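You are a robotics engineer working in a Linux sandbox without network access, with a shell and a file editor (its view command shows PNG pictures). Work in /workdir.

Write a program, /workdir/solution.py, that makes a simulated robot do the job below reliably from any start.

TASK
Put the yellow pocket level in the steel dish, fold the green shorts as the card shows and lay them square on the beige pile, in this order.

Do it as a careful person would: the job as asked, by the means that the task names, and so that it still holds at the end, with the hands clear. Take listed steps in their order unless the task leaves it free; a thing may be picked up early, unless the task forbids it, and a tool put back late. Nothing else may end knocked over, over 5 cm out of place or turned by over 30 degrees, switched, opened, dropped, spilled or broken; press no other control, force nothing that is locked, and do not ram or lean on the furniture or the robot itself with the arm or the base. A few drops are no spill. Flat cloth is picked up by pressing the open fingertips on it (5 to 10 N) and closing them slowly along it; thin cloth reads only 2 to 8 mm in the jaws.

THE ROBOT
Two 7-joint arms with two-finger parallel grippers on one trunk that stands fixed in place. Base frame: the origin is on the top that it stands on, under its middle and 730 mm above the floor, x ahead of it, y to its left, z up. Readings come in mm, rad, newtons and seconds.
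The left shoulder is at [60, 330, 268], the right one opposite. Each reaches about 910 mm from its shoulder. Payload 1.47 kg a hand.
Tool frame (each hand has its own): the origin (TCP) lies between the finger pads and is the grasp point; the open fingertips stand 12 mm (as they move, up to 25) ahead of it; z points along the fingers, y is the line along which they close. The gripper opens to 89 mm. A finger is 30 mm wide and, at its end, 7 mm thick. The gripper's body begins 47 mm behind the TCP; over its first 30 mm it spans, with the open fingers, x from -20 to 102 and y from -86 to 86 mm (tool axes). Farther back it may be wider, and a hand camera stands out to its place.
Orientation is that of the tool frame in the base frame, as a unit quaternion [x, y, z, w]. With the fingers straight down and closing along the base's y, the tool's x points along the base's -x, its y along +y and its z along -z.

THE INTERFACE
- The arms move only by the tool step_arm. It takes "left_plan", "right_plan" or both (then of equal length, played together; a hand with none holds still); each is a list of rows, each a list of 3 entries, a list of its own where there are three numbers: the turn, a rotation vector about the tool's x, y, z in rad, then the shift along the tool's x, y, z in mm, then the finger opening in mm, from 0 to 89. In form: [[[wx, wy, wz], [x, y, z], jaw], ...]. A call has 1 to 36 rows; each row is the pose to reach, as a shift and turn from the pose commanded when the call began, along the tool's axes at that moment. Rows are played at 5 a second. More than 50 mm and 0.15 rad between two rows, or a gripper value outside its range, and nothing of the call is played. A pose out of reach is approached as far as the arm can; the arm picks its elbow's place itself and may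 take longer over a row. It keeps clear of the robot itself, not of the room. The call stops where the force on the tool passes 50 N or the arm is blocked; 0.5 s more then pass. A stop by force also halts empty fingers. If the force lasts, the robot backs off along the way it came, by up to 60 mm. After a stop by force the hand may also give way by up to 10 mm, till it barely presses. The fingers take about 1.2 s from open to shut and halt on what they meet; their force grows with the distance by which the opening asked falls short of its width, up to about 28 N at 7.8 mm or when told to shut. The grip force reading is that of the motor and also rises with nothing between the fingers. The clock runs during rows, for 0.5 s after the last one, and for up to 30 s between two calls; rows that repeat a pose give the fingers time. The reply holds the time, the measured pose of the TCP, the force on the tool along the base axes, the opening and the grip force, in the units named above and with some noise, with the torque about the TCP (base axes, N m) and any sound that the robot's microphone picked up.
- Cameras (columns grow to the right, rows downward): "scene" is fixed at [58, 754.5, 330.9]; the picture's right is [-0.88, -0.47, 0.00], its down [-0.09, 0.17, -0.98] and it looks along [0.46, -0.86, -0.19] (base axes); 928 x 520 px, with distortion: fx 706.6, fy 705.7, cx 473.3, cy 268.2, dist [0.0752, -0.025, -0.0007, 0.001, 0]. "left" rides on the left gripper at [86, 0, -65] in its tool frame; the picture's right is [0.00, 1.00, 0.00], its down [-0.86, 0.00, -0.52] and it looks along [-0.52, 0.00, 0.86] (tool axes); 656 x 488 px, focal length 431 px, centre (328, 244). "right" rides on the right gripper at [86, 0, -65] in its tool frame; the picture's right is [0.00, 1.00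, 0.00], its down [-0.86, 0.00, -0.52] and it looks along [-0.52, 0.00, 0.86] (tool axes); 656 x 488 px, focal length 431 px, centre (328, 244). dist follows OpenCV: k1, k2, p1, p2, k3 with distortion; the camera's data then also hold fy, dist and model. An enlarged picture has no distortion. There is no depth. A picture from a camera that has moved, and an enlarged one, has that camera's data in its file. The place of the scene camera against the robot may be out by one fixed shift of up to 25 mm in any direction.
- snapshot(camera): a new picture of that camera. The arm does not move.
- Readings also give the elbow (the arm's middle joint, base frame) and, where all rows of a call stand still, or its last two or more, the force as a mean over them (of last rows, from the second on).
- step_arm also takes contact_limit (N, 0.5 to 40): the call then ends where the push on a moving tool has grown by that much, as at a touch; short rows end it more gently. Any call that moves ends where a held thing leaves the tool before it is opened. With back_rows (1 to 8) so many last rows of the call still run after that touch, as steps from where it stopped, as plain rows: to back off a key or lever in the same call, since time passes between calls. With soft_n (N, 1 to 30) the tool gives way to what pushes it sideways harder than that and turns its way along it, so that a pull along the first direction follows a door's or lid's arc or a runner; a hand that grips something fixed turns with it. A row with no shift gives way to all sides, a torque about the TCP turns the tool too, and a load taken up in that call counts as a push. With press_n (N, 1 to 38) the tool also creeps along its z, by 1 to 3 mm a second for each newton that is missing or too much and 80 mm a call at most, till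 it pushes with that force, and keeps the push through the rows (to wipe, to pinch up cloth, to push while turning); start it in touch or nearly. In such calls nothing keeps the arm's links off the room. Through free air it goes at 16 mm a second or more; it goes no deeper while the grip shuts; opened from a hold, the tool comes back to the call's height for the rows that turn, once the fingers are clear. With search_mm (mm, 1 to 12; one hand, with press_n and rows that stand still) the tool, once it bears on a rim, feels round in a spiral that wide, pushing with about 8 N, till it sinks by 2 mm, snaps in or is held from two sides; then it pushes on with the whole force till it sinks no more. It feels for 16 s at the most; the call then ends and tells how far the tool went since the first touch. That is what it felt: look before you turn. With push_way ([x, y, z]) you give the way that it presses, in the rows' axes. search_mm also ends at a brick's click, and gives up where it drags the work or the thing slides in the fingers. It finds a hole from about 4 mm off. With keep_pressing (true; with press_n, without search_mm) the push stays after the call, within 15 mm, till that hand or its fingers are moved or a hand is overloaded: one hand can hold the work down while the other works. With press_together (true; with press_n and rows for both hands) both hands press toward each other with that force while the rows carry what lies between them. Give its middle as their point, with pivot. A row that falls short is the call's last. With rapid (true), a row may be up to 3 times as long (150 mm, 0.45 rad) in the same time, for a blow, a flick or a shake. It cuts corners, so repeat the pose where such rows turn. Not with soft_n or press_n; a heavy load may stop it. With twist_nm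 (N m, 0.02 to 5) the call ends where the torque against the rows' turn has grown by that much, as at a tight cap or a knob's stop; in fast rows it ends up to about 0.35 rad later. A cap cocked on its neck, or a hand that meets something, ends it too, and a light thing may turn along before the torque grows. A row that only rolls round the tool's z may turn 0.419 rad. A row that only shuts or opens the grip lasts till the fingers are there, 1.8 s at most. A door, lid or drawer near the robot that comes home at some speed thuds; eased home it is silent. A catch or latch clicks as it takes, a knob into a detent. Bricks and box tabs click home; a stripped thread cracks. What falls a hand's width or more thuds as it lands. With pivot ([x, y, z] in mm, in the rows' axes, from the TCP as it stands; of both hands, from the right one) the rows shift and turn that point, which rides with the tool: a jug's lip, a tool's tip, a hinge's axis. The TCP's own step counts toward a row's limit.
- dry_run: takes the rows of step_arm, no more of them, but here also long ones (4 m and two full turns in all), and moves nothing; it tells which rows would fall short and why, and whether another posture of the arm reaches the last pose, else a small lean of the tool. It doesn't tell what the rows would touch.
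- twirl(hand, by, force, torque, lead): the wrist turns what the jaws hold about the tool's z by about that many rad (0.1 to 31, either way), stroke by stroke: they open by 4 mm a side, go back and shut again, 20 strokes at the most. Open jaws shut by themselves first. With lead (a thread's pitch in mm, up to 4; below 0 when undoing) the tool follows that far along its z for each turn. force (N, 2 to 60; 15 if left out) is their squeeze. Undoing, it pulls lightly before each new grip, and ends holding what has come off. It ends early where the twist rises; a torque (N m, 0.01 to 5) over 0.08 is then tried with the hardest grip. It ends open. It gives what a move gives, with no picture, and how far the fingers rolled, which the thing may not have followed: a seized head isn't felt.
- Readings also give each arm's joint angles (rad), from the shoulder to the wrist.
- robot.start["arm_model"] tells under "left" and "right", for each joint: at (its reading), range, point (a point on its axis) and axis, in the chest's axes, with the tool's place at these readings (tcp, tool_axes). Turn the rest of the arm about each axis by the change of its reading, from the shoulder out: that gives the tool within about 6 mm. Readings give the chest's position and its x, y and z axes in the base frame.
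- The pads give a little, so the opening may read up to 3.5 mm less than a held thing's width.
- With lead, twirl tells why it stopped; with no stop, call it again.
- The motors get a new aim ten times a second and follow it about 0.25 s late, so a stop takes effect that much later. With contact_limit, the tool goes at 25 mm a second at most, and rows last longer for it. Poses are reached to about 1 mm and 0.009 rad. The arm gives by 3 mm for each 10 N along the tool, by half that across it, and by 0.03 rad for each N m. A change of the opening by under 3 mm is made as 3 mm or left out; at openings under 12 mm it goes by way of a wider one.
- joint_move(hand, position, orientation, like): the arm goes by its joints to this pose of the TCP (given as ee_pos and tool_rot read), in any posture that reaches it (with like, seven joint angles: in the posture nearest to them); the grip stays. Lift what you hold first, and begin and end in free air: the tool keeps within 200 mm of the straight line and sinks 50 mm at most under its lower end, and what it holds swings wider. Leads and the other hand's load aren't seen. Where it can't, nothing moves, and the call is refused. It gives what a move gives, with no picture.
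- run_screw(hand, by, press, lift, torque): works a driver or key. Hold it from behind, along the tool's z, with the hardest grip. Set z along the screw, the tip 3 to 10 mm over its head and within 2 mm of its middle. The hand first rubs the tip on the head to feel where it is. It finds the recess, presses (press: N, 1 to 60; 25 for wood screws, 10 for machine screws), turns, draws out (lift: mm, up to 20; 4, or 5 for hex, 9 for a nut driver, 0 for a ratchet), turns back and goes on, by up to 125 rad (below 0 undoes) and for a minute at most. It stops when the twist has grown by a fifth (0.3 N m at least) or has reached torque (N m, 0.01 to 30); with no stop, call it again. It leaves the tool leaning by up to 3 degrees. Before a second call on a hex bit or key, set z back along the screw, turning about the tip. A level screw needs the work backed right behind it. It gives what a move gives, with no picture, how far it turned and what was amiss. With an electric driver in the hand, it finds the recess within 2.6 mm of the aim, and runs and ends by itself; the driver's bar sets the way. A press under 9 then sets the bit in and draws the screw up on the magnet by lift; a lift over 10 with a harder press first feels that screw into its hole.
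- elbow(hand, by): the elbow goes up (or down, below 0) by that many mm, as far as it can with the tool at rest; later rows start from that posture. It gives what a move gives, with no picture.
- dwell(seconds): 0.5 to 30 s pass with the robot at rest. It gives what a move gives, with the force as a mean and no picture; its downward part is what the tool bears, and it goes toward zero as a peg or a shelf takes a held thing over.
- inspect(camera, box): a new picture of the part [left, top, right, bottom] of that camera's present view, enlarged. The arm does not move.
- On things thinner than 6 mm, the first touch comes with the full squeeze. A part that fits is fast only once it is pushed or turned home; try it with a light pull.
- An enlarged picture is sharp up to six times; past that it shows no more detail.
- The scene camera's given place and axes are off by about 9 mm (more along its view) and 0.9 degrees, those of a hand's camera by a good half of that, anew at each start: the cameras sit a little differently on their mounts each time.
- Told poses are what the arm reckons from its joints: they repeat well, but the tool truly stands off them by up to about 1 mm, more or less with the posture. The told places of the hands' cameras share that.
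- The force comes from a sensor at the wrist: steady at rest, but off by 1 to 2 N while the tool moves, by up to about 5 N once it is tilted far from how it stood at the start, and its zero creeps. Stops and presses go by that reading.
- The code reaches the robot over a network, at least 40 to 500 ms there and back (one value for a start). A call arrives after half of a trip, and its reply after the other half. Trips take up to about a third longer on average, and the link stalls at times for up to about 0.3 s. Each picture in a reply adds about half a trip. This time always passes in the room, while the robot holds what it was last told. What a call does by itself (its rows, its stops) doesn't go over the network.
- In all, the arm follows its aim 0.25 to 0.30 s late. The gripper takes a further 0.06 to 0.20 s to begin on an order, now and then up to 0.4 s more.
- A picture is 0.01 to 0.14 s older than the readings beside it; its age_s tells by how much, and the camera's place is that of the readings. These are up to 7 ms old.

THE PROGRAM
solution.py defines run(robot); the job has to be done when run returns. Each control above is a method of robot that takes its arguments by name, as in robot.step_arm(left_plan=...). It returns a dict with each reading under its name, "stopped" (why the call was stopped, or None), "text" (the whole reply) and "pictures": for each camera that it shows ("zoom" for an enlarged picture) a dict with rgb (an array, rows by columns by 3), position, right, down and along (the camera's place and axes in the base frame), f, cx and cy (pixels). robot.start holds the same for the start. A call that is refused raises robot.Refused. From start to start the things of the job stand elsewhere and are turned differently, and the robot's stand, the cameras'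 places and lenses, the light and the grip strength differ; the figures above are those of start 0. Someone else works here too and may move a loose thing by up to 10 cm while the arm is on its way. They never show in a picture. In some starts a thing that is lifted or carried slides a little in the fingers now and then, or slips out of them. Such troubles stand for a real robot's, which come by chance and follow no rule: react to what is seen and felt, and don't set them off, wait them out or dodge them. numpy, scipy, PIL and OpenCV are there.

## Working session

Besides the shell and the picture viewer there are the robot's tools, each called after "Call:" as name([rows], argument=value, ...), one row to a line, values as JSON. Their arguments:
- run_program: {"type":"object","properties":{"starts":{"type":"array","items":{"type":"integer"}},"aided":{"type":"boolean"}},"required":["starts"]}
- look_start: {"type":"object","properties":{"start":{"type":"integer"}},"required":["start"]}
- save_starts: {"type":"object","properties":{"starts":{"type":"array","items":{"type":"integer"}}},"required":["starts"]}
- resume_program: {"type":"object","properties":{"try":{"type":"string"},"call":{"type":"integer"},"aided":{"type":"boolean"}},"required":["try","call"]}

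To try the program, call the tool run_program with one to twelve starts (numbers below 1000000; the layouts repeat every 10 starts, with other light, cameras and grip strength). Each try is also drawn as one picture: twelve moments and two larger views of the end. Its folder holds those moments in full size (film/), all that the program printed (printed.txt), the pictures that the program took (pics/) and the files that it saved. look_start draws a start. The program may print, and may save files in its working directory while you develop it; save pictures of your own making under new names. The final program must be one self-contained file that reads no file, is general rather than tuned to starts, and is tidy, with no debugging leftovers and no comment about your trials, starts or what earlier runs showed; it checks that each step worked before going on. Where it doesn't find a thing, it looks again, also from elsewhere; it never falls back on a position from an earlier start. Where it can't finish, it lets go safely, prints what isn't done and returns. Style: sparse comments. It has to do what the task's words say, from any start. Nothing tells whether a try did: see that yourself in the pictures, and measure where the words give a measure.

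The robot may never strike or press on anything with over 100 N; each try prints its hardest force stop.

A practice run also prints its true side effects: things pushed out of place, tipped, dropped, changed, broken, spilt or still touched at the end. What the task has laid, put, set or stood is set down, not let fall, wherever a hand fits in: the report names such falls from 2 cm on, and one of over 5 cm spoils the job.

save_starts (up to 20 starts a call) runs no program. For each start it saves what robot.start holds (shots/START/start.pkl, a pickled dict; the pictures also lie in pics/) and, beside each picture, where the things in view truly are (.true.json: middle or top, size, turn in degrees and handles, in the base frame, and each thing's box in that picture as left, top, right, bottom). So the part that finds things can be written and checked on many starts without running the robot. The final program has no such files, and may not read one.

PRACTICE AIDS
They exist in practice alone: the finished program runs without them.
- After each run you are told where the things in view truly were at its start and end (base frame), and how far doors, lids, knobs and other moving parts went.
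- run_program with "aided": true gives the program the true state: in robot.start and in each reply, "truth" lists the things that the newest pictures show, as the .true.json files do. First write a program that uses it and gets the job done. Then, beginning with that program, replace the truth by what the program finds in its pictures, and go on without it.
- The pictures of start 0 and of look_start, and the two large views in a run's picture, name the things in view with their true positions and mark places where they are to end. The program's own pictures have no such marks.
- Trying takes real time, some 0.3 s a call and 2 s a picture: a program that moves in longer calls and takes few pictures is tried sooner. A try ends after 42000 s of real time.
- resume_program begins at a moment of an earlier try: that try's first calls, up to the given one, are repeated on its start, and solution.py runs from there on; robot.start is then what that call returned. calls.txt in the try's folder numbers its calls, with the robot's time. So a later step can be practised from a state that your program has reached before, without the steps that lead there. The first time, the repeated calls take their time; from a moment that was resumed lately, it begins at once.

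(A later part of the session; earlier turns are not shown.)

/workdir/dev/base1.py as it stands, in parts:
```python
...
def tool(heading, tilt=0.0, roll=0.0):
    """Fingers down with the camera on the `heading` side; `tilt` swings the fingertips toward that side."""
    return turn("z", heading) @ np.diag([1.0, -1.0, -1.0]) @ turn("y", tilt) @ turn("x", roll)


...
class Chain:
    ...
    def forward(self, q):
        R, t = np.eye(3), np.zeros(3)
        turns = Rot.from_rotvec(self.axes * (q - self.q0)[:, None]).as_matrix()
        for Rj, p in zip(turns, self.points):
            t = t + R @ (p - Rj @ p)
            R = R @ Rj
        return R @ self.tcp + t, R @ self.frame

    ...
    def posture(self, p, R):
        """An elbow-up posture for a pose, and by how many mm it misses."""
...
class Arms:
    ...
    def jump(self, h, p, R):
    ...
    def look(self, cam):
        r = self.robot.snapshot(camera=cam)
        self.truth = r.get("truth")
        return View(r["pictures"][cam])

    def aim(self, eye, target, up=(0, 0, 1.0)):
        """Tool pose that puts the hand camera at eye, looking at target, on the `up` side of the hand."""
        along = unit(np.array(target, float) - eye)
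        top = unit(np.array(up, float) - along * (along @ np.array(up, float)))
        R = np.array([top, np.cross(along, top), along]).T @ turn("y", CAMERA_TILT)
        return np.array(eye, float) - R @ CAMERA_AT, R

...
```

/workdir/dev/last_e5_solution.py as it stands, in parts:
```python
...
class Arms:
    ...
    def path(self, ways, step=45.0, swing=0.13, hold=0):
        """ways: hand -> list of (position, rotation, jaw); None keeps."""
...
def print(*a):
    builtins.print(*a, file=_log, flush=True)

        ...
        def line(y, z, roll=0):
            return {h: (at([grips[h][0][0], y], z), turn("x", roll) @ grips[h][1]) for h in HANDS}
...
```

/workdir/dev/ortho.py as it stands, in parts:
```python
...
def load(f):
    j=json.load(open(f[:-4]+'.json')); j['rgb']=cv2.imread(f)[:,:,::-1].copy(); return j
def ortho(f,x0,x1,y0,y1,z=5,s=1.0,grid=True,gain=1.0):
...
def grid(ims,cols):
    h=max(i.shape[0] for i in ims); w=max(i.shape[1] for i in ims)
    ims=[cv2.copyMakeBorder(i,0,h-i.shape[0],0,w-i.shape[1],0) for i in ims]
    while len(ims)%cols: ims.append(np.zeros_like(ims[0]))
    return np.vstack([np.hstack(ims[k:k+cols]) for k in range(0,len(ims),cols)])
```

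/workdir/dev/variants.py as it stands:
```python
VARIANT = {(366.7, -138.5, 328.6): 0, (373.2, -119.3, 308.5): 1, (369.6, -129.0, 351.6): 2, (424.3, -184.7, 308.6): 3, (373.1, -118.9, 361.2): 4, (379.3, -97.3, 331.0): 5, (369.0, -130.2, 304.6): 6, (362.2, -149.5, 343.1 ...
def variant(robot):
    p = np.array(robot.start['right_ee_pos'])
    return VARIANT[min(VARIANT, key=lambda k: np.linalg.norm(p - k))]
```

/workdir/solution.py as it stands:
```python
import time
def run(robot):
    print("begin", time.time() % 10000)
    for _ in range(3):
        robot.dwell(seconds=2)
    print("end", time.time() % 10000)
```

View /workdir/tmp/a.png

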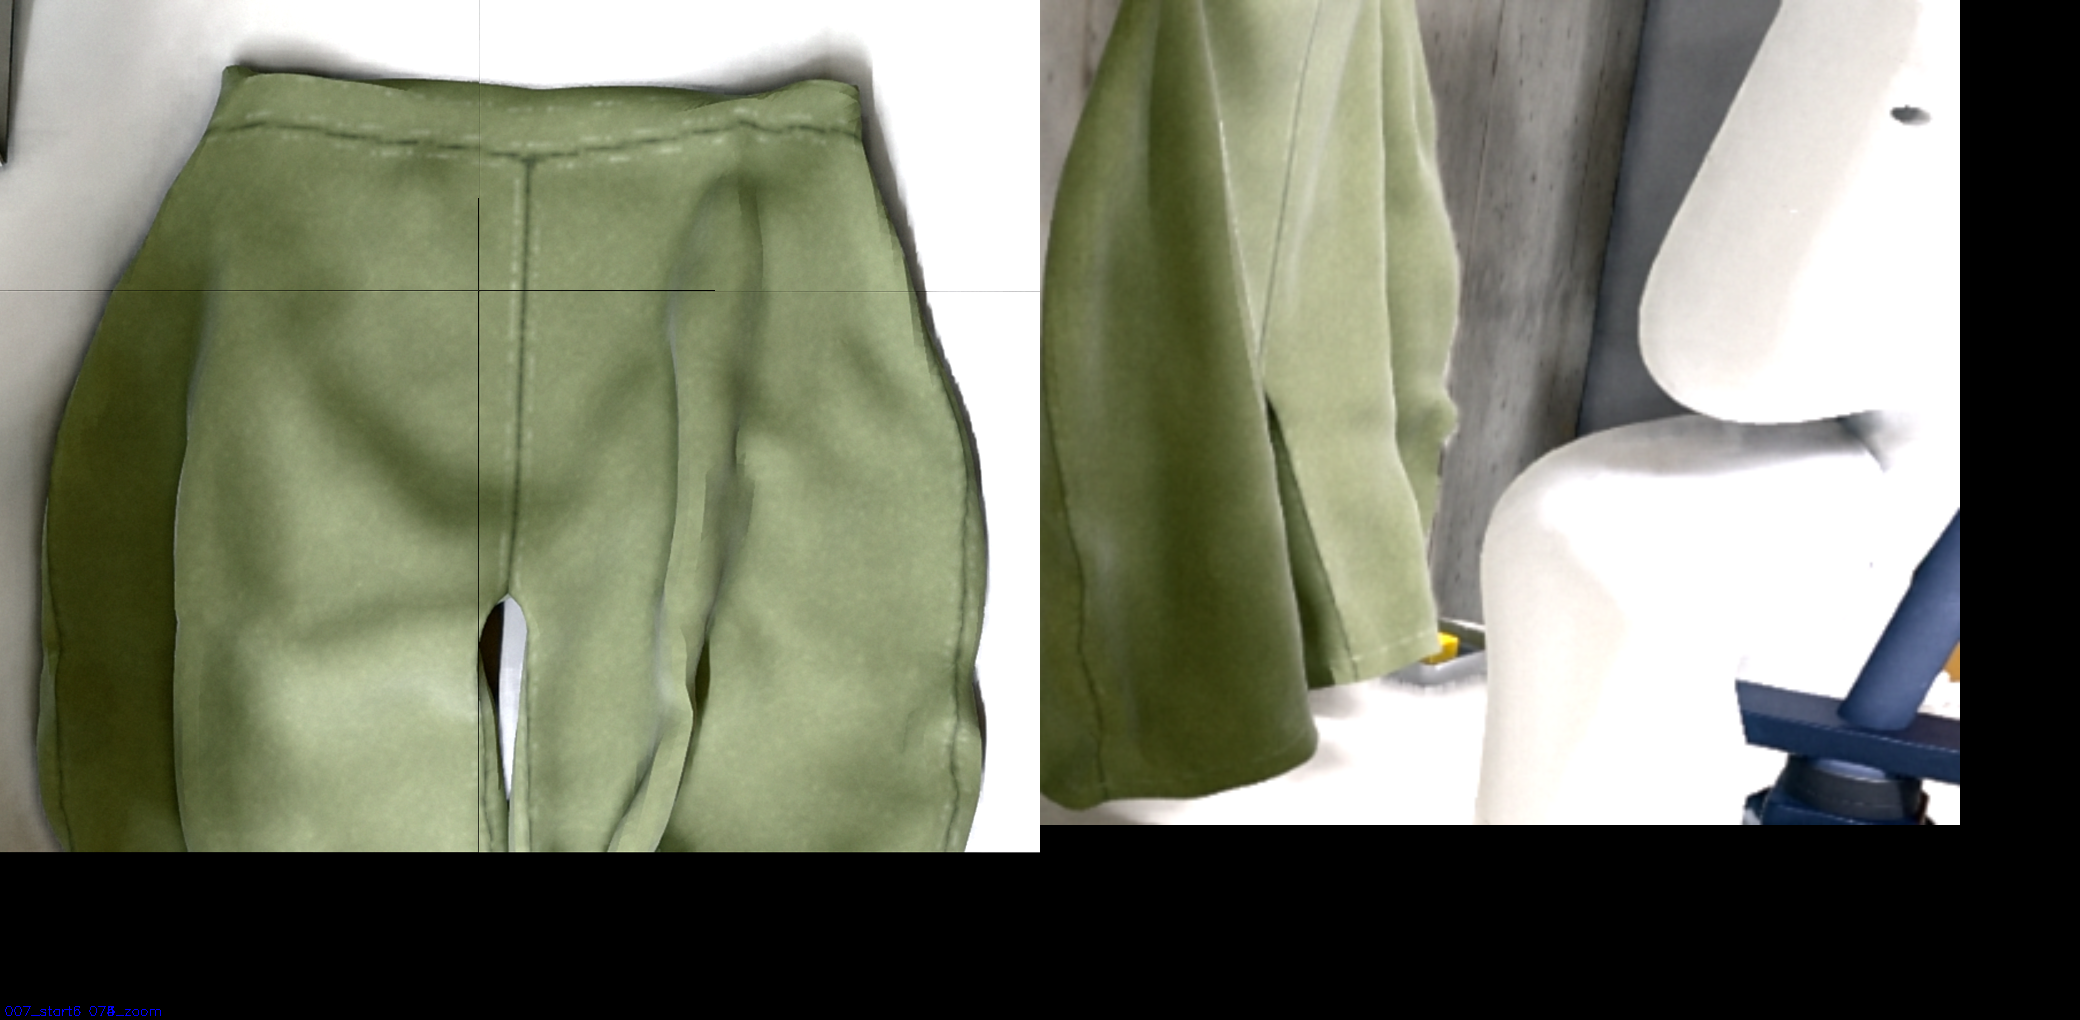

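```bash
cd /workdir; cat > tmp/o.py <<'E'
import sys; sys.path.insert(0,'dev')
from ortho import *
ims=[]
r='runs/007_start6/'
ims.append(ortho(r+'pics/042_left.png',150,500,0,330,z=8,s=1.9,gain=1.7))
ims.append(ortho(r+'pics/047_right.png',340,500,40,200,z=5,s=4,gain=1.7))
ims.append(ortho(r+'pics/055_left.png',180,540,-170,330,z=8,s=1.3,gain=1.7))
ims.append(ortho(r+'pics/058_left.png',390,550,-30,130,z=5,s=4,gain=1.7))
ims.append(np.clip(cv2.imread(r+'pics/065_left.png')*1.7,0,255).astype('u1'))
ims.append(cv2.resize(cv2.imread(r+'film/07_86s.png'),(656,400)))
cv2.circle(ims[1],(int((200-125)*4),int((500-434)*4)),4,(255,0,0),-1)
cv2.circle(ims[3],(int((130-59)*4),int((550-474)*4)),4,(255,0,0),-1)
cv2.imwrite('tmp/a.png',grid(ims,3))
E
python3 tmp/o.py
```

```text
(no output)
```

View /workdir/tmp/a.png

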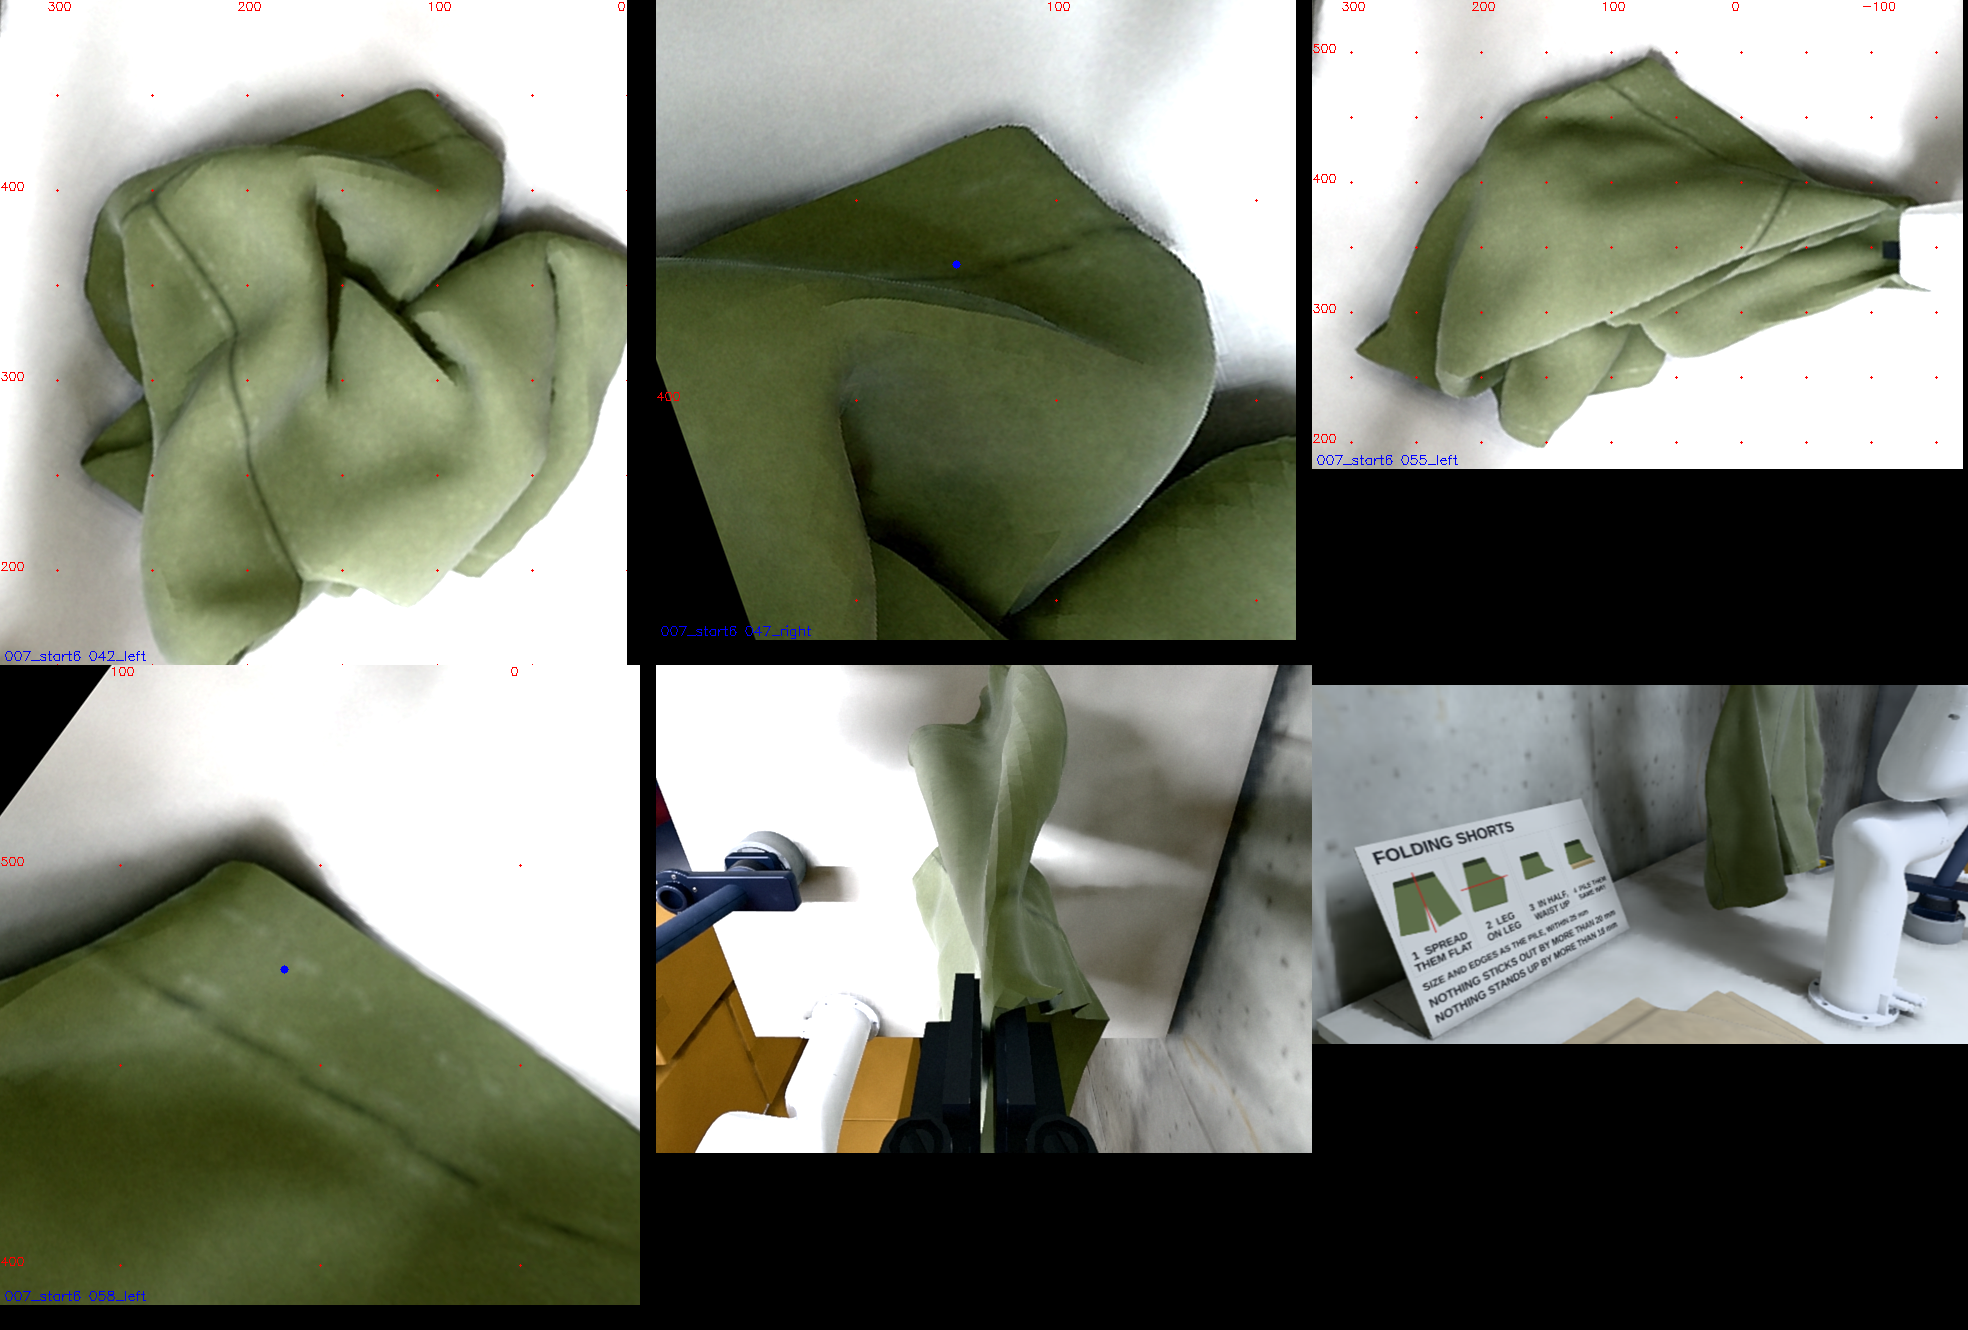

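```bash
cd /workdir/dev; cat > e6.py <<'E'
import json
def run(robot):
    A = Arms(robot)
    out = []
    A.jump("right", *A.aim(np.array([300, -330, 660.]), [300, -330, 0], (1, 0, 0)))
    A.look("right"); out.append(A.truth)
    A.jump("left", *A.aim(np.array([330, 80, 660.]), [330, 80, 0], (1, 0, 0)))
    A.look("left"); out.append(A.truth)
    A.jump("left", *A.aim(np.array([300, 560, 660.]), [300, 560, 0], (1, 0, 0)))
    A.look("left"); out.append(A.truth)
    A.jump("left", *A.aim(np.array([270, 560, 560.]), [270, 560, 0], (0, 1, 0)))
    A.look("left"); out.append(A.truth)
    A.jump("left", *A.aim(np.array([250, 330, 560.]), [600, 400, 100], (1, 0, 1)))
    A.look("left"); out.append(A.truth)
    json.dump(out, open("truth.json", "w"))
E
cat base1.py model.py variants.py vis0.py devlib.py e6.py > ../solution.py
```

```text
(no output)
```

Call:
run_program(starts=[20,21,22,23,24,25,26,27,28,29], aided=true)

```text
start 20: the program ran to its end; ended at 25 s after 10 calls; force stops 0; side effects: none; picture: runs/010_start20/film.png
truly, at the start (base frame, mm): yellow pocket level middle [279.0, -401.0, 16.0], turned 145.0 degrees; steel dish top [407.0, -601.0, 4.0], turned -113.0 degrees; green work shorts middle [326.0, -117.0, 27.0], its own corners (two of the hem, then the upper outer ends) [[300.0, -87.0, 1.0], [252.0, -182.0, 1.0], [446.0, -187.0, 2.0], [377.0, -58.0, 1.0]], the middle of its top edge [436.0, -36.0, 1.0], 24% lying open; folding card middle [612.0, 145.0, 130.0], turned -95.0 degrees; folded beige shorts middle [345.0, 255.0, 24.0], turned -95.0 degrees; folded beige shorts middle [325.0, 249.0, 8.0], turned -97.0 degrees
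truly, at the end (base frame, mm): yellow pocket level middle [279.0, -401.0, 16.0], turned 145.0 degrees; steel dish top [407.0, -601.0, 4.0], turned -113.0 degrees; green work shorts middle [326.0, -117.0, 27.0], its own corners (two of the hem, then the upper outer ends) [[300.0, -87.0, 1.0], [252.0, -182.0, 1.0], [446.0, -187.0, 2.0], [377.0, -58.0, 1.0]], the middle of its top edge [436.0, -36.0, 1.0], 24% lying open; folded beige shorts middle [345.0, 255.0, 24.0], turned -95.0 degrees

start 21: the program ran to its end; ended at 26 s after 10 calls; force stops 0; side effects: none; picture: runs/010_start21/film.png
truly, at the start (base frame, mm): yellow pocket level middle [373.0, -72.0, 16.0], turned -42.0 degrees; green work shorts middle [303.0, 218.0, 27.0], its own corners (two of the hem, then the upper outer ends) [[271.0, 243.0, 1.0], [242.0, 140.0, 1.0], [433.0, 172.0, 2.0], [341.0, 286.0, 1.0]], the middle of its top edge [395.0, 318.0, 1.0], 24% lying open; steel dish middle [140.0, -160.0, 10.0], turned -80.0 degrees; folding card middle [542.0, 535.0, 130.0], turned -85.0 degrees
truly, at the end (base frame, mm): yellow pocket level middle [373.0, -72.0, 16.0], turned -42.0 degrees; steel dish top [140.0, -160.0, 4.0], turned -80.0 degrees; green work shorts middle [303.0, 218.0, 27.0], its own corners (two of the hem, then the upper outer ends) [[271.0, 243.0, 1.0], [242.0, 140.0, 1.0], [433.0, 172.0, 2.0], [341.0, 286.0, 1.0]], the middle of its top edge [395.0, 318.0, 1.0], 24% lying open

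start 22: the program ran to its end; ended at 28 s after 10 calls; force stops 0; side effects: none; picture: runs/010_start22/film.png
truly, at the start (base frame, mm): yellow pocket level middle [344.0, -123.0, 16.0], turned -94.0 degrees; steel dish top [266.0, -310.0, 4.0], turned -64.0 degrees; green work shorts middle [338.0, 153.0, 27.0], its own corners (two of the hem, then the upper outer ends) [[308.0, 180.0, 1.0], [273.0, 79.0, 1.0], [465.0, 99.0, 2.0], [381.0, 219.0, 1.0]], the middle of its top edge [436.0, 248.0, 1.0], 24% lying open; steel dish middle [266.0, -310.0, 10.0], turned -64.0 degrees; folding card middle [626.0, 422.0, 130.0], turned -94.0 degrees; folded beige shorts middle [326.0, 499.0, 24.0], turned -104.0 degrees; folded beige shorts middle [313.0, 501.0, 8.0], turned -107.0 degrees
truly, at the end (base frame, mm): yellow pocket level middle [344.0, -123.0, 16.0], turned -94.0 degrees; steel dish top [266.0, -310.0, 4.0], turned -64.0 degrees; green work shorts middle [338.0, 153.0, 27.0], its own corners (two of the hem, then the upper outer ends) [[308.0, 180.0, 1.0], [273.0, 79.0, 1.0], [465.0, 99.0, 2.0], [381.0, 219.0, 1.0]], the middle of its top edge [436.0, 248.0, 1.0], 24% lying open

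start 23: the program ran to its end; ended at 26 s after 10 calls; force stops 0; side effects: none; picture: runs/010_start23/film.png
truly, at the start (base frame, mm): yellow pocket level middle [227.0, -83.0, 16.0], turned 154.0 degrees; steel dish top [318.0, -234.0, 4.0], turned -178.0 degrees; green work shorts middle [294.0, 156.0, 27.0], its own corners (two of the hem, then the upper outer ends) [[269.0, 187.0, 1.0], [220.0, 92.0, 1.0], [413.0, 85.0, 2.0], [346.0, 215.0, 1.0]], the middle of its top edge [405.0, 236.0, 1.0], 24% lying open; steel dish middle [318.0, -234.0, 10.0], turned -178.0 degrees
truly, at the end (base frame, mm): yellow pocket level middle [227.0, -83.0, 16.0], turned 154.0 degrees; steel dish top [318.0, -234.0, 4.0], turned -178.0 degrees; green work shorts middle [294.0, 156.0, 27.0], its own corners (two of the hem, then the upper outer ends) [[269.0, 187.0, 1.0], [220.0, 92.0, 1.0], [413.0, 85.0, 2.0], [346.0, 215.0, 1.0]], the middle of its top edge [405.0, 236.0, 1.0], 24% lying open

start 24: the program ran to its end; ended at 25 s after 10 calls; force stops 0; side effects: none; picture: runs/010_start24/film.png
truly, at the start (base frame, mm): yellow pocket level middle [241.0, -124.0, 16.0], turned 55.0 degrees; steel dish top [386.0, -208.0, 4.0], turned -106.0 degrees; green work shorts middle [293.0, 217.0, 27.0], its own corners (two of the hem, then the upper outer ends) [[263.0, 243.0, 1.0], [228.0, 143.0, 1.0], [420.0, 162.0, 2.0], [336.0, 282.0, 1.0]], the middle of its top edge [391.0, 311.0, 1.0], 24% lying open; steel dish middle [386.0, -208.0, 10.0], turned -106.0 degrees; folding card middle [561.0, 528.0, 130.0], turned -87.0 degrees
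truly, at the end (base frame, mm): yellow pocket level middle [241.0, -124.0, 16.0], turned 55.0 degrees; steel dish top [386.0, -208.0, 4.0], turned -106.0 degrees; green work shorts middle [293.0, 217.0, 27.0], its own corners (two of the hem, then the upper outer ends) [[263.0, 243.0, 1.0], [228.0, 143.0, 1.0], [420.0, 162.0, 2.0], [336.0, 282.0, 1.0]], the middle of its top edge [391.0, 311.0, 1.0], 24% lying open

start 25: the program ran to its end; ended at 25 s after 10 calls; force stops 0; side effects: none; picture: runs/010_start25/film.png
truly, at the start (base frame, mm): yellow pocket level middle [417.0, -161.0, 16.0], turned 72.0 degrees; steel dish top [186.0, -99.0, 4.0], turned 114.0 degrees; green work shorts middle [339.0, 148.0, 27.0], its own corners (two of the hem, then the upper outer ends) [[314.0, 179.0, 1.0], [264.0, 85.0, 1.0], [458.0, 76.0, 2.0], [392.0, 206.0, 1.0]], the middle of its top edge [451.0, 227.0, 1.0], 24% lying open; steel dish middle [186.0, -99.0, 10.0], turned 114.0 degrees; folding card middle [645.0, 479.0, 130.0], turned -91.0 degrees
truly, at the end (base frame, mm): yellow pocket level middle [417.0, -161.0, 16.0], turned 72.0 degrees; steel dish top [186.0, -99.0, 4.0], turned 114.0 degrees; green work shorts middle [339.0, 148.0, 27.0], its own corners (two of the hem, then the upper outer ends) [[314.0, 179.0, 1.0], [264.0, 85.0, 1.0], [458.0, 76.0, 2.0], [392.0, 206.0, 1.0]], the middle of its top edge [451.0, 227.0, 1.0], 24% lying open

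start 26: the program ran to its end; ended at 25 s after 10 calls; force stops 0; side effects: none; picture: runs/010_start26/film.png
truly, at the start (base frame, mm): yellow pocket level middle [276.0, -66.0, 16.0], turned -144.0 degrees; steel dish top [323.0, -267.0, 4.0], turned -109.0 degrees; green work shorts middle [302.0, 158.0, 27.0], its own corners (two of the hem, then the upper outer ends) [[271.0, 183.0, 1.0], [240.0, 81.0, 1.0], [432.0, 109.0, 2.0], [342.0, 224.0, 1.0]], the middle of its top edge [396.0, 256.0, 1.0], 24% lying open; steel dish middle [323.0, -267.0, 10.0], turned -109.0 degrees; folding card middle [570.0, 542.0, 130.0], turned -92.0 degrees
truly, at the end (base frame, mm): yellow pocket level middle [276.0, -66.0, 16.0], turned -144.0 degrees; steel dish top [323.0, -267.0, 4.0], turned -109.0 degrees; green work shorts middle [302.0, 158.0, 27.0], its own corners (two of the hem, then the upper outer ends) [[271.0, 183.0, 1.0], [240.0, 81.0, 1.0], [432.0, 109.0, 2.0], [342.0, 224.0, 1.0]], the middle of its top edge [396.0, 256.0, 1.0], 24% lying open

start 27: the program ran to its end; ended at 24 s after 10 calls; force stops 0; side effects: none; picture: runs/010_start27/film.png
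truly, at the start (base frame, mm): yellow pocket level middle [198.0, -185.0, 16.0], turned -168.0 degrees; steel dish top [330.0, -230.0, 4.0], turned -153.0 degrees; green work shorts middle [361.0, 179.0, 27.0], its own corners (two of the hem, then the upper outer ends) [[331.0, 205.0, 1.0], [298.0, 104.0, 1.0], [490.0, 127.0, 2.0], [403.0, 245.0, 1.0]], the middle of its top edge [457.0, 275.0, 1.0], 24% lying open; steel dish middle [330.0, -230.0, 10.0], turned -153.0 degrees
truly, at the end (base frame, mm): yellow pocket level middle [198.0, -185.0, 16.0], turned -168.0 degrees; steel dish top [330.0, -230.0, 4.0], turned -153.0 degrees; green work shorts middle [361.0, 179.0, 27.0], its own corners (two of the hem, then the upper outer ends) [[331.0, 205.0, 1.0], [298.0, 104.0, 1.0], [490.0, 127.0, 2.0], [403.0, 245.0, 1.0]], the middle of its top edge [457.0, 275.0, 1.0], 24% lying open

start 28: the program ran to its end; ended at 27 s after 10 calls; force stops 0; side effects: none; picture: runs/010_start28/film.png
truly, at the start (base frame, mm): yellow pocket level middle [147.0, -170.0, 16.0], turned -135.0 degrees; steel dish top [400.0, -306.0, 4.0], turned -91.0 degrees; green work shorts middle [338.0, -16.0, 27.0], its own corners (two of the hem, then the upper outer ends) [[306.0, 8.0, 1.0], [281.0, -96.0, 1.0], [470.0, -57.0, 2.0], [374.0, 53.0, 1.0]], the middle of its top edge [426.0, 88.0, 1.0], 24% lying open; steel dish middle [400.0, -306.0, 10.0], turned -91.0 degrees; folding card middle [620.0, 200.0, 130.0], turned -90.0 degrees; folded beige shorts middle [369.0, 318.0, 24.0], turned -90.0 degrees
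truly, at the end (base frame, mm): yellow pocket level middle [147.0, -170.0, 16.0], turned -135.0 degrees; steel dish top [400.0, -306.0, 4.0], turned -91.0 degrees; green work shorts middle [338.0, -16.0, 27.0], its own corners (two of the hem, then the upper outer ends) [[306.0, 8.0, 1.0], [281.0, -96.0, 1.0], [470.0, -57.0, 2.0], [374.0, 53.0, 1.0]], the middle of its top edge [426.0, 88.0, 1.0], 24% lying open; folded beige shorts middle [369.0, 318.0, 24.0], turned -90.0 degrees

start 29: the program ran to its end; ended at 23 s after 10 calls; force stops 0; side effects: none; picture: runs/010_start29/film.png
truly, at the start (base frame, mm): yellow pocket level middle [61.0, -172.0, 16.0], turned 145.0 degrees; steel dish top [313.0, -265.0, 4.0], turned -80.0 degrees; green work shorts middle [316.0, 119.0, 27.0], its own corners (two of the hem, then the upper outer ends) [[280.0, 135.0, 1.0], [277.0, 29.0, 1.0], [454.0, 106.0, 2.0], [337.0, 194.0, 1.0]], the middle of its top edge [381.0, 239.0, 1.0], 24% lying open; steel dish middle [313.0, -265.0, 10.0], turned -80.0 degrees
truly, at the end (base frame, mm): yellow pocket level middle [61.0, -172.0, 16.0], turned 145.0 degrees; steel dish top [313.0, -265.0, 4.0], turned -80.0 degrees; green work shorts middle [316.0, 119.0, 27.0], its own corners (two of the hem, then the upper outer ends) [[280.0, 135.0, 1.0], [277.0, 29.0, 1.0], [454.0, 106.0, 2.0], [337.0, 194.0, 1.0]], the middle of its top edge [381.0, 239.0, 1.0], 24% lying open
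```

```bash
cd /workdir; cat > tmp/o.py <<'E'
import sys,glob; sys.path.insert(0,'dev')
from ortho import *
ims=[]
for s in range(20,30):
    r='runs/010_start%d/'%s
    T={}
    for t in json.load(open(r+'truth.json')):
        for x in t:
            if 'beige' in x['name'] or 'card' in x['name']: T[(x['name'][:6],x['centre'][2])]=(x['centre'][:2],x['yaw'],x['size'])
    print(s,T)
    fs=sorted(f for f in glob.glob(r+'pics/*.png') if '000' not in f)
    a=ortho(fs[0],-100,820,-780,900,z=0,s=0.37,grid=False); b=ortho(fs[1],-100,820,-780,900,z=0,s=0.37,grid=False); c=ortho(fs[2],-100,820,-780,900,z=0,s=0.37,grid=False)
    m=b.copy(); k=int((900-330)*.37); m[:,:k]=c[:,:k]; k=int((900+130)*.37); m[:,k:]=a[:,k:]
    for x in range(0,801,200): cv2.line(m,(0,int((820-x)*.37)),(8,int((820-x)*.37)),(0,0,255)); cv2.putText(m,str(x),(10,int((820-x)*.37)),0,.35,(0,0,255))
    for y in range(-600,801,200): cv2.putText(m,str(y),(int((900-y)*.37)-10,10),0,.35,(0,0,255))
    ims.append(m)
cv2.imwrite('tmp/a.png',grid(ims,3))
E
python3 tmp/o.py
```

```text
20 {('foldin', 130.0): ([612.0, 145.0], -95.0, [420.0, 161.0, 259.0]), ('folded', 24.0): ([345.0, 255.0], -95.0, [317.0, 278.0, 16.0]), ('folded', 8.0): ([325.0, 249.0], -97.0, [317.0, 278.0, 16.0])}
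21 {('foldin', 130.0): ([542.0, 535.0], -85.0, [420.0, 161.0, 259.0]), ('folded', 24.0): ([227.0, 604.0], -95.0, [317.0, 278.0, 16.0])}
22 {('foldin', 130.0): ([626.0, 422.0], -94.0, [420.0, 161.0, 259.0]), ('folded', 24.0): ([326.0, 499.0], -104.0, [317.0, 278.0, 16.0]), ('folded', 8.0): ([313.0, 501.0], -107.0, [317.0, 278.0, 16.0])}
23 {('folded', 24.0): ([355.0, 509.0], -98.0, [317.0, 278.0, 16.0])}
24 {('foldin', 130.0): ([561.0, 528.0], -87.0, [420.0, 161.0, 259.0])}
25 {('foldin', 130.0): ([645.0, 479.0], -91.0, [420.0, 161.0, 259.0]), ('folded', 24.0): ([355.0, 545.0], -73.0, [317.0, 278.0, 16.0])}
26 {('foldin', 130.0): ([570.0, 542.0], -92.0, [420.0, 161.0, 259.0])}
27 {('folded', 24.0): ([310.0, 507.0], -94.0, [317.0, 278.0, 16.0])}
28 {('foldin', 130.0): ([620.0, 200.0], -90.0, [420.0, 161.0, 259.0]), ('folded', 24.0): ([369.0, 318.0], -90.0, [317.0, 278.0, 16.0])}
29 {('folded', 24.0): ([306.0, 510.0], -81.0, [317.0, 278.0, 16.0])}
```

View /workdir/tmp/a.png

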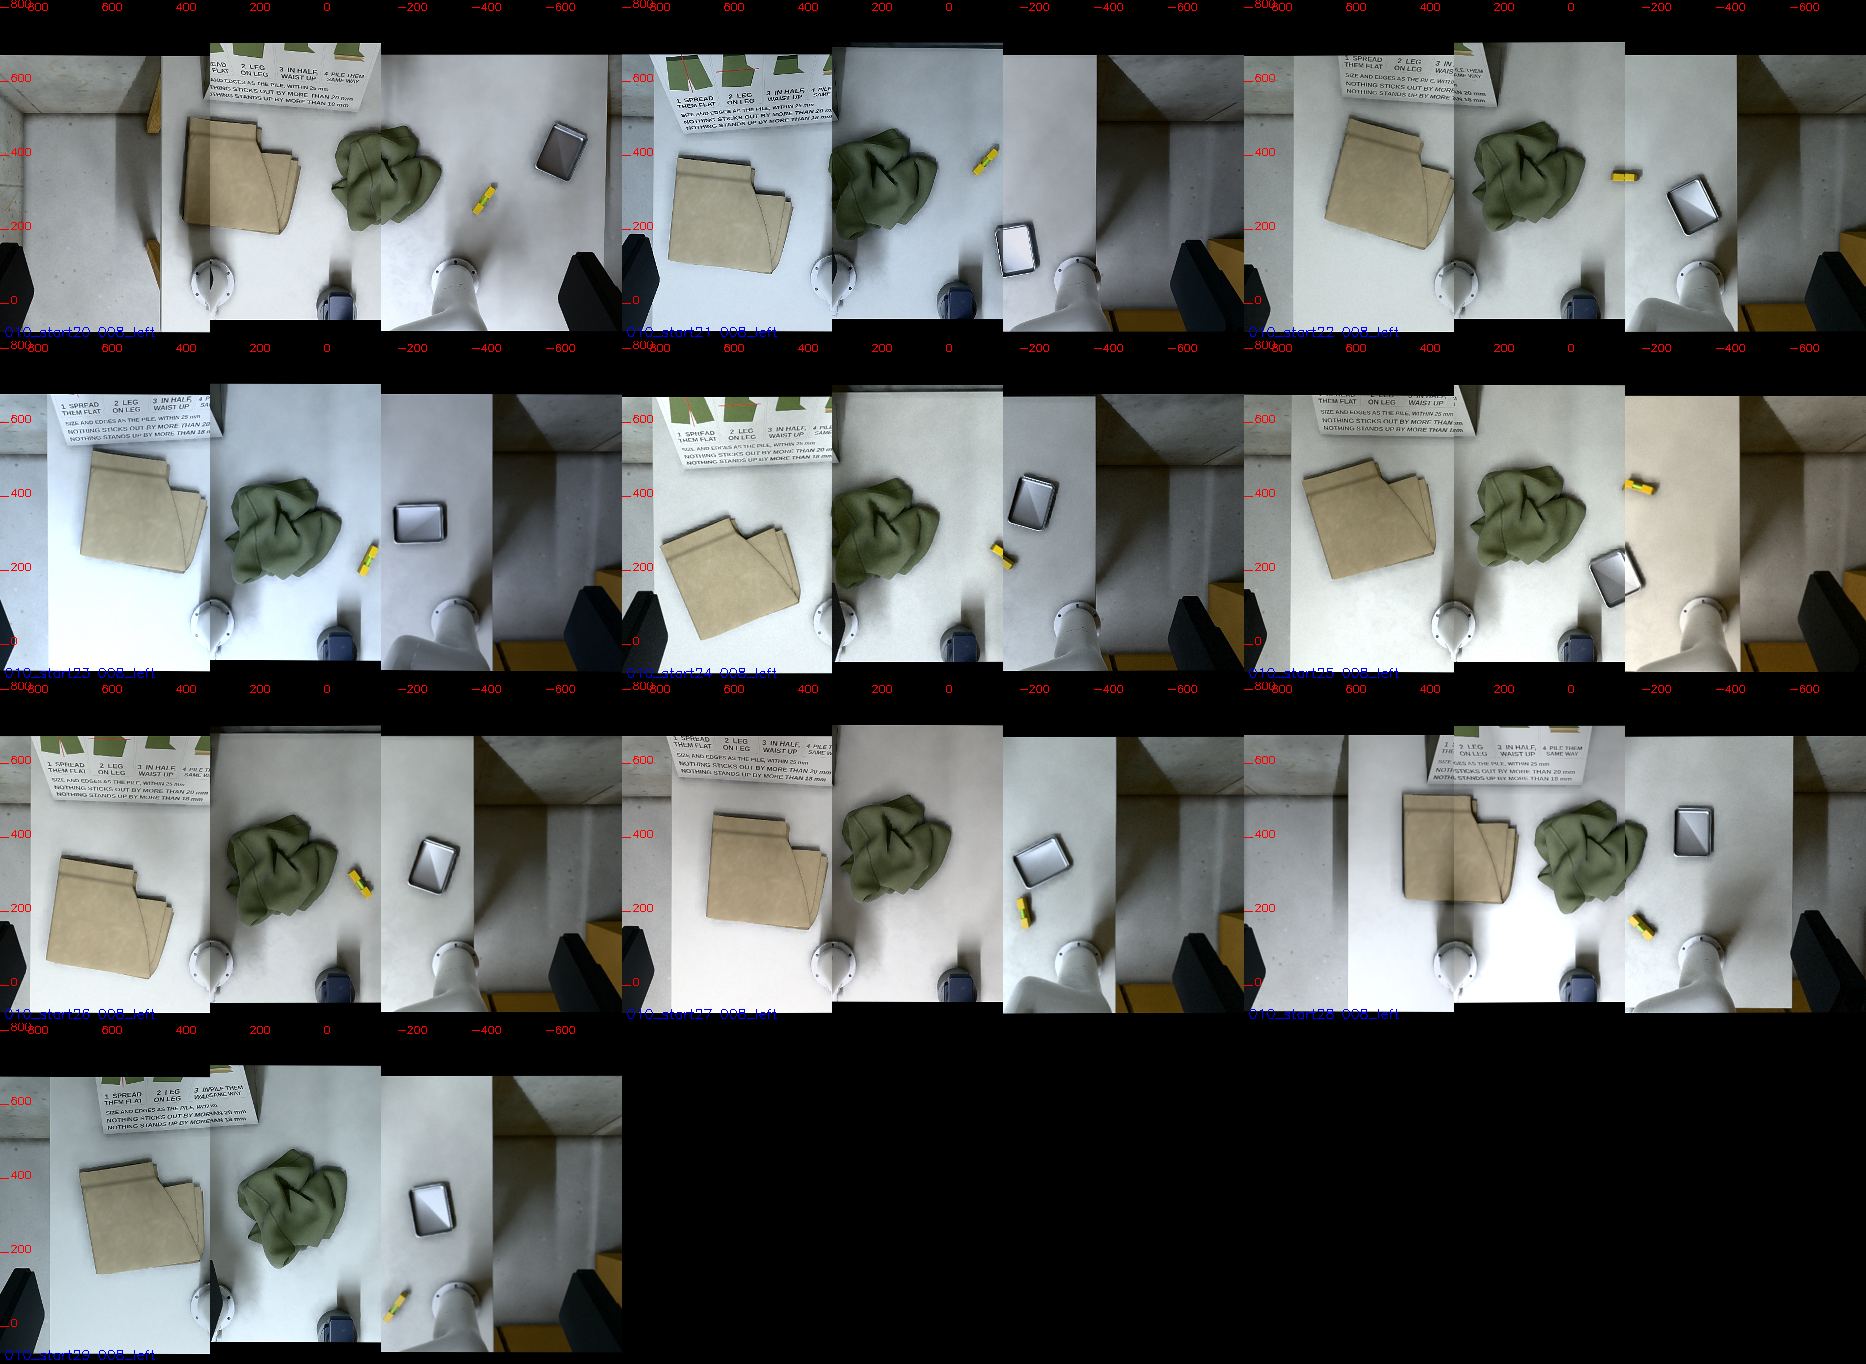

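```bash
cd /workdir/dev; cat > ../tmp/r.py <<'E'
exec(open('base1.py').read())
st=pickle.load(open('/workdir/shots/6/start.pkl','rb'))
C=Chain(st,'left')
print(C.range.round(2).tolist())
# zero-pose geometry
def frames(q):
    R,t=np.eye(3),np.zeros(3); out=[]
    turns = Rot.from_rotvec(C.axes * (q - C.q0)[:, None]).as_matrix()
    for Rj,p,a in zip(turns,C.points,C.axes):
        out.append((R@p+t,R@a)); t=t+R@(p-Rj@p); R=R@Rj
    return out
for p,a in frames(np.zeros(7)): print(p-[60,330,0],a.round(2))
print(C.forward(np.zeros(7)))
for tilt in (-30,-15,0,15,30,45,60):
    row=[]
    for z in (30,100,200,300,400,500,560,650):
        ok=[r for r in range(60,930,15) if C.posture(np.array([60+r,330.,z]),tool(0,tilt))[1]<1]
        row.append((z,ok[0],ok[-1]) if ok else None)
    print(tilt,row)
E
python3 ../tmp/r.py
```

```text
[[-3.05, 3.05], [-2.02, 2.06], [-3.05, 3.05], [-0.05, 3.16], [-3.05, 3.05], [-1.66, 3.11], [-3.05, 3.05]]
[  0.1   0.  268.1] [ 0.  0. -1.]
[  0.1   0.  268.1] [0. 1. 0.]
[  0.1  -0.  561.1] [-0.  0. -1.]
[ 52.7  -0.  561.1] [ 0.  1. -0.]
[-24.9   0.  903.5] [ 0. -0. -1.]
[-24.9   0.  903.5] [ 0.  1. -0.]
[-100.9    0.1 1000.5] [ 0. -0. -1.]
(array([ -41. ,  330.2, 1150.3]), array([[-1., -0., -0.],
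       [ 0., -1.,  0.],
       [-0.,  0.,  1.]]))
-30 [(30, 60, 585), (100, 60, 585), (200, 60, 555), (300, 60, 525), (400, 60, 465), (500, 60, 375), (560, 60, 285), (650, 60, 120)]
-15 [(30, 120, 645), (100, 90, 645), (200, 60, 630), (300, 60, 585), (400, 60, 525), (500, 60, 435), (560, 60, 345), (650, 60, 120)]
0 [(30, 195, 720), (100, 165, 720), (200, 60, 690), (300, 60, 660), (400, 60, 600), (500, 60, 510), (560, 60, 435), (650, 60, 240)]
15 [(30, 150, 780), (100, 240, 780), (200, 135, 765), (300, 60, 735), (400, 60, 675), (500, 60, 600), (560, 60, 525), (650, 60, 375)]
30 [(30, 210, 825), (100, 255, 825), (200, 60, 825), (300, 60, 795), (400, 60, 750), (500, 60, 690), (560, 60, 630), (650, 60, 510)]
45 [(30, 315, 855), (100, 270, 870), (200, 60, 870), (300, 60, 855), (400, 60, 825), (500, 60, 765), (560, 60, 720), (650, 60, 630)]
60 [(30, 300, 870), (100, 60, 885), (200, 60, 900), (300, 60, 885), (400, 60, 870), (500, 60, 825), (560, 60, 795), (650, 60, 720)]
```

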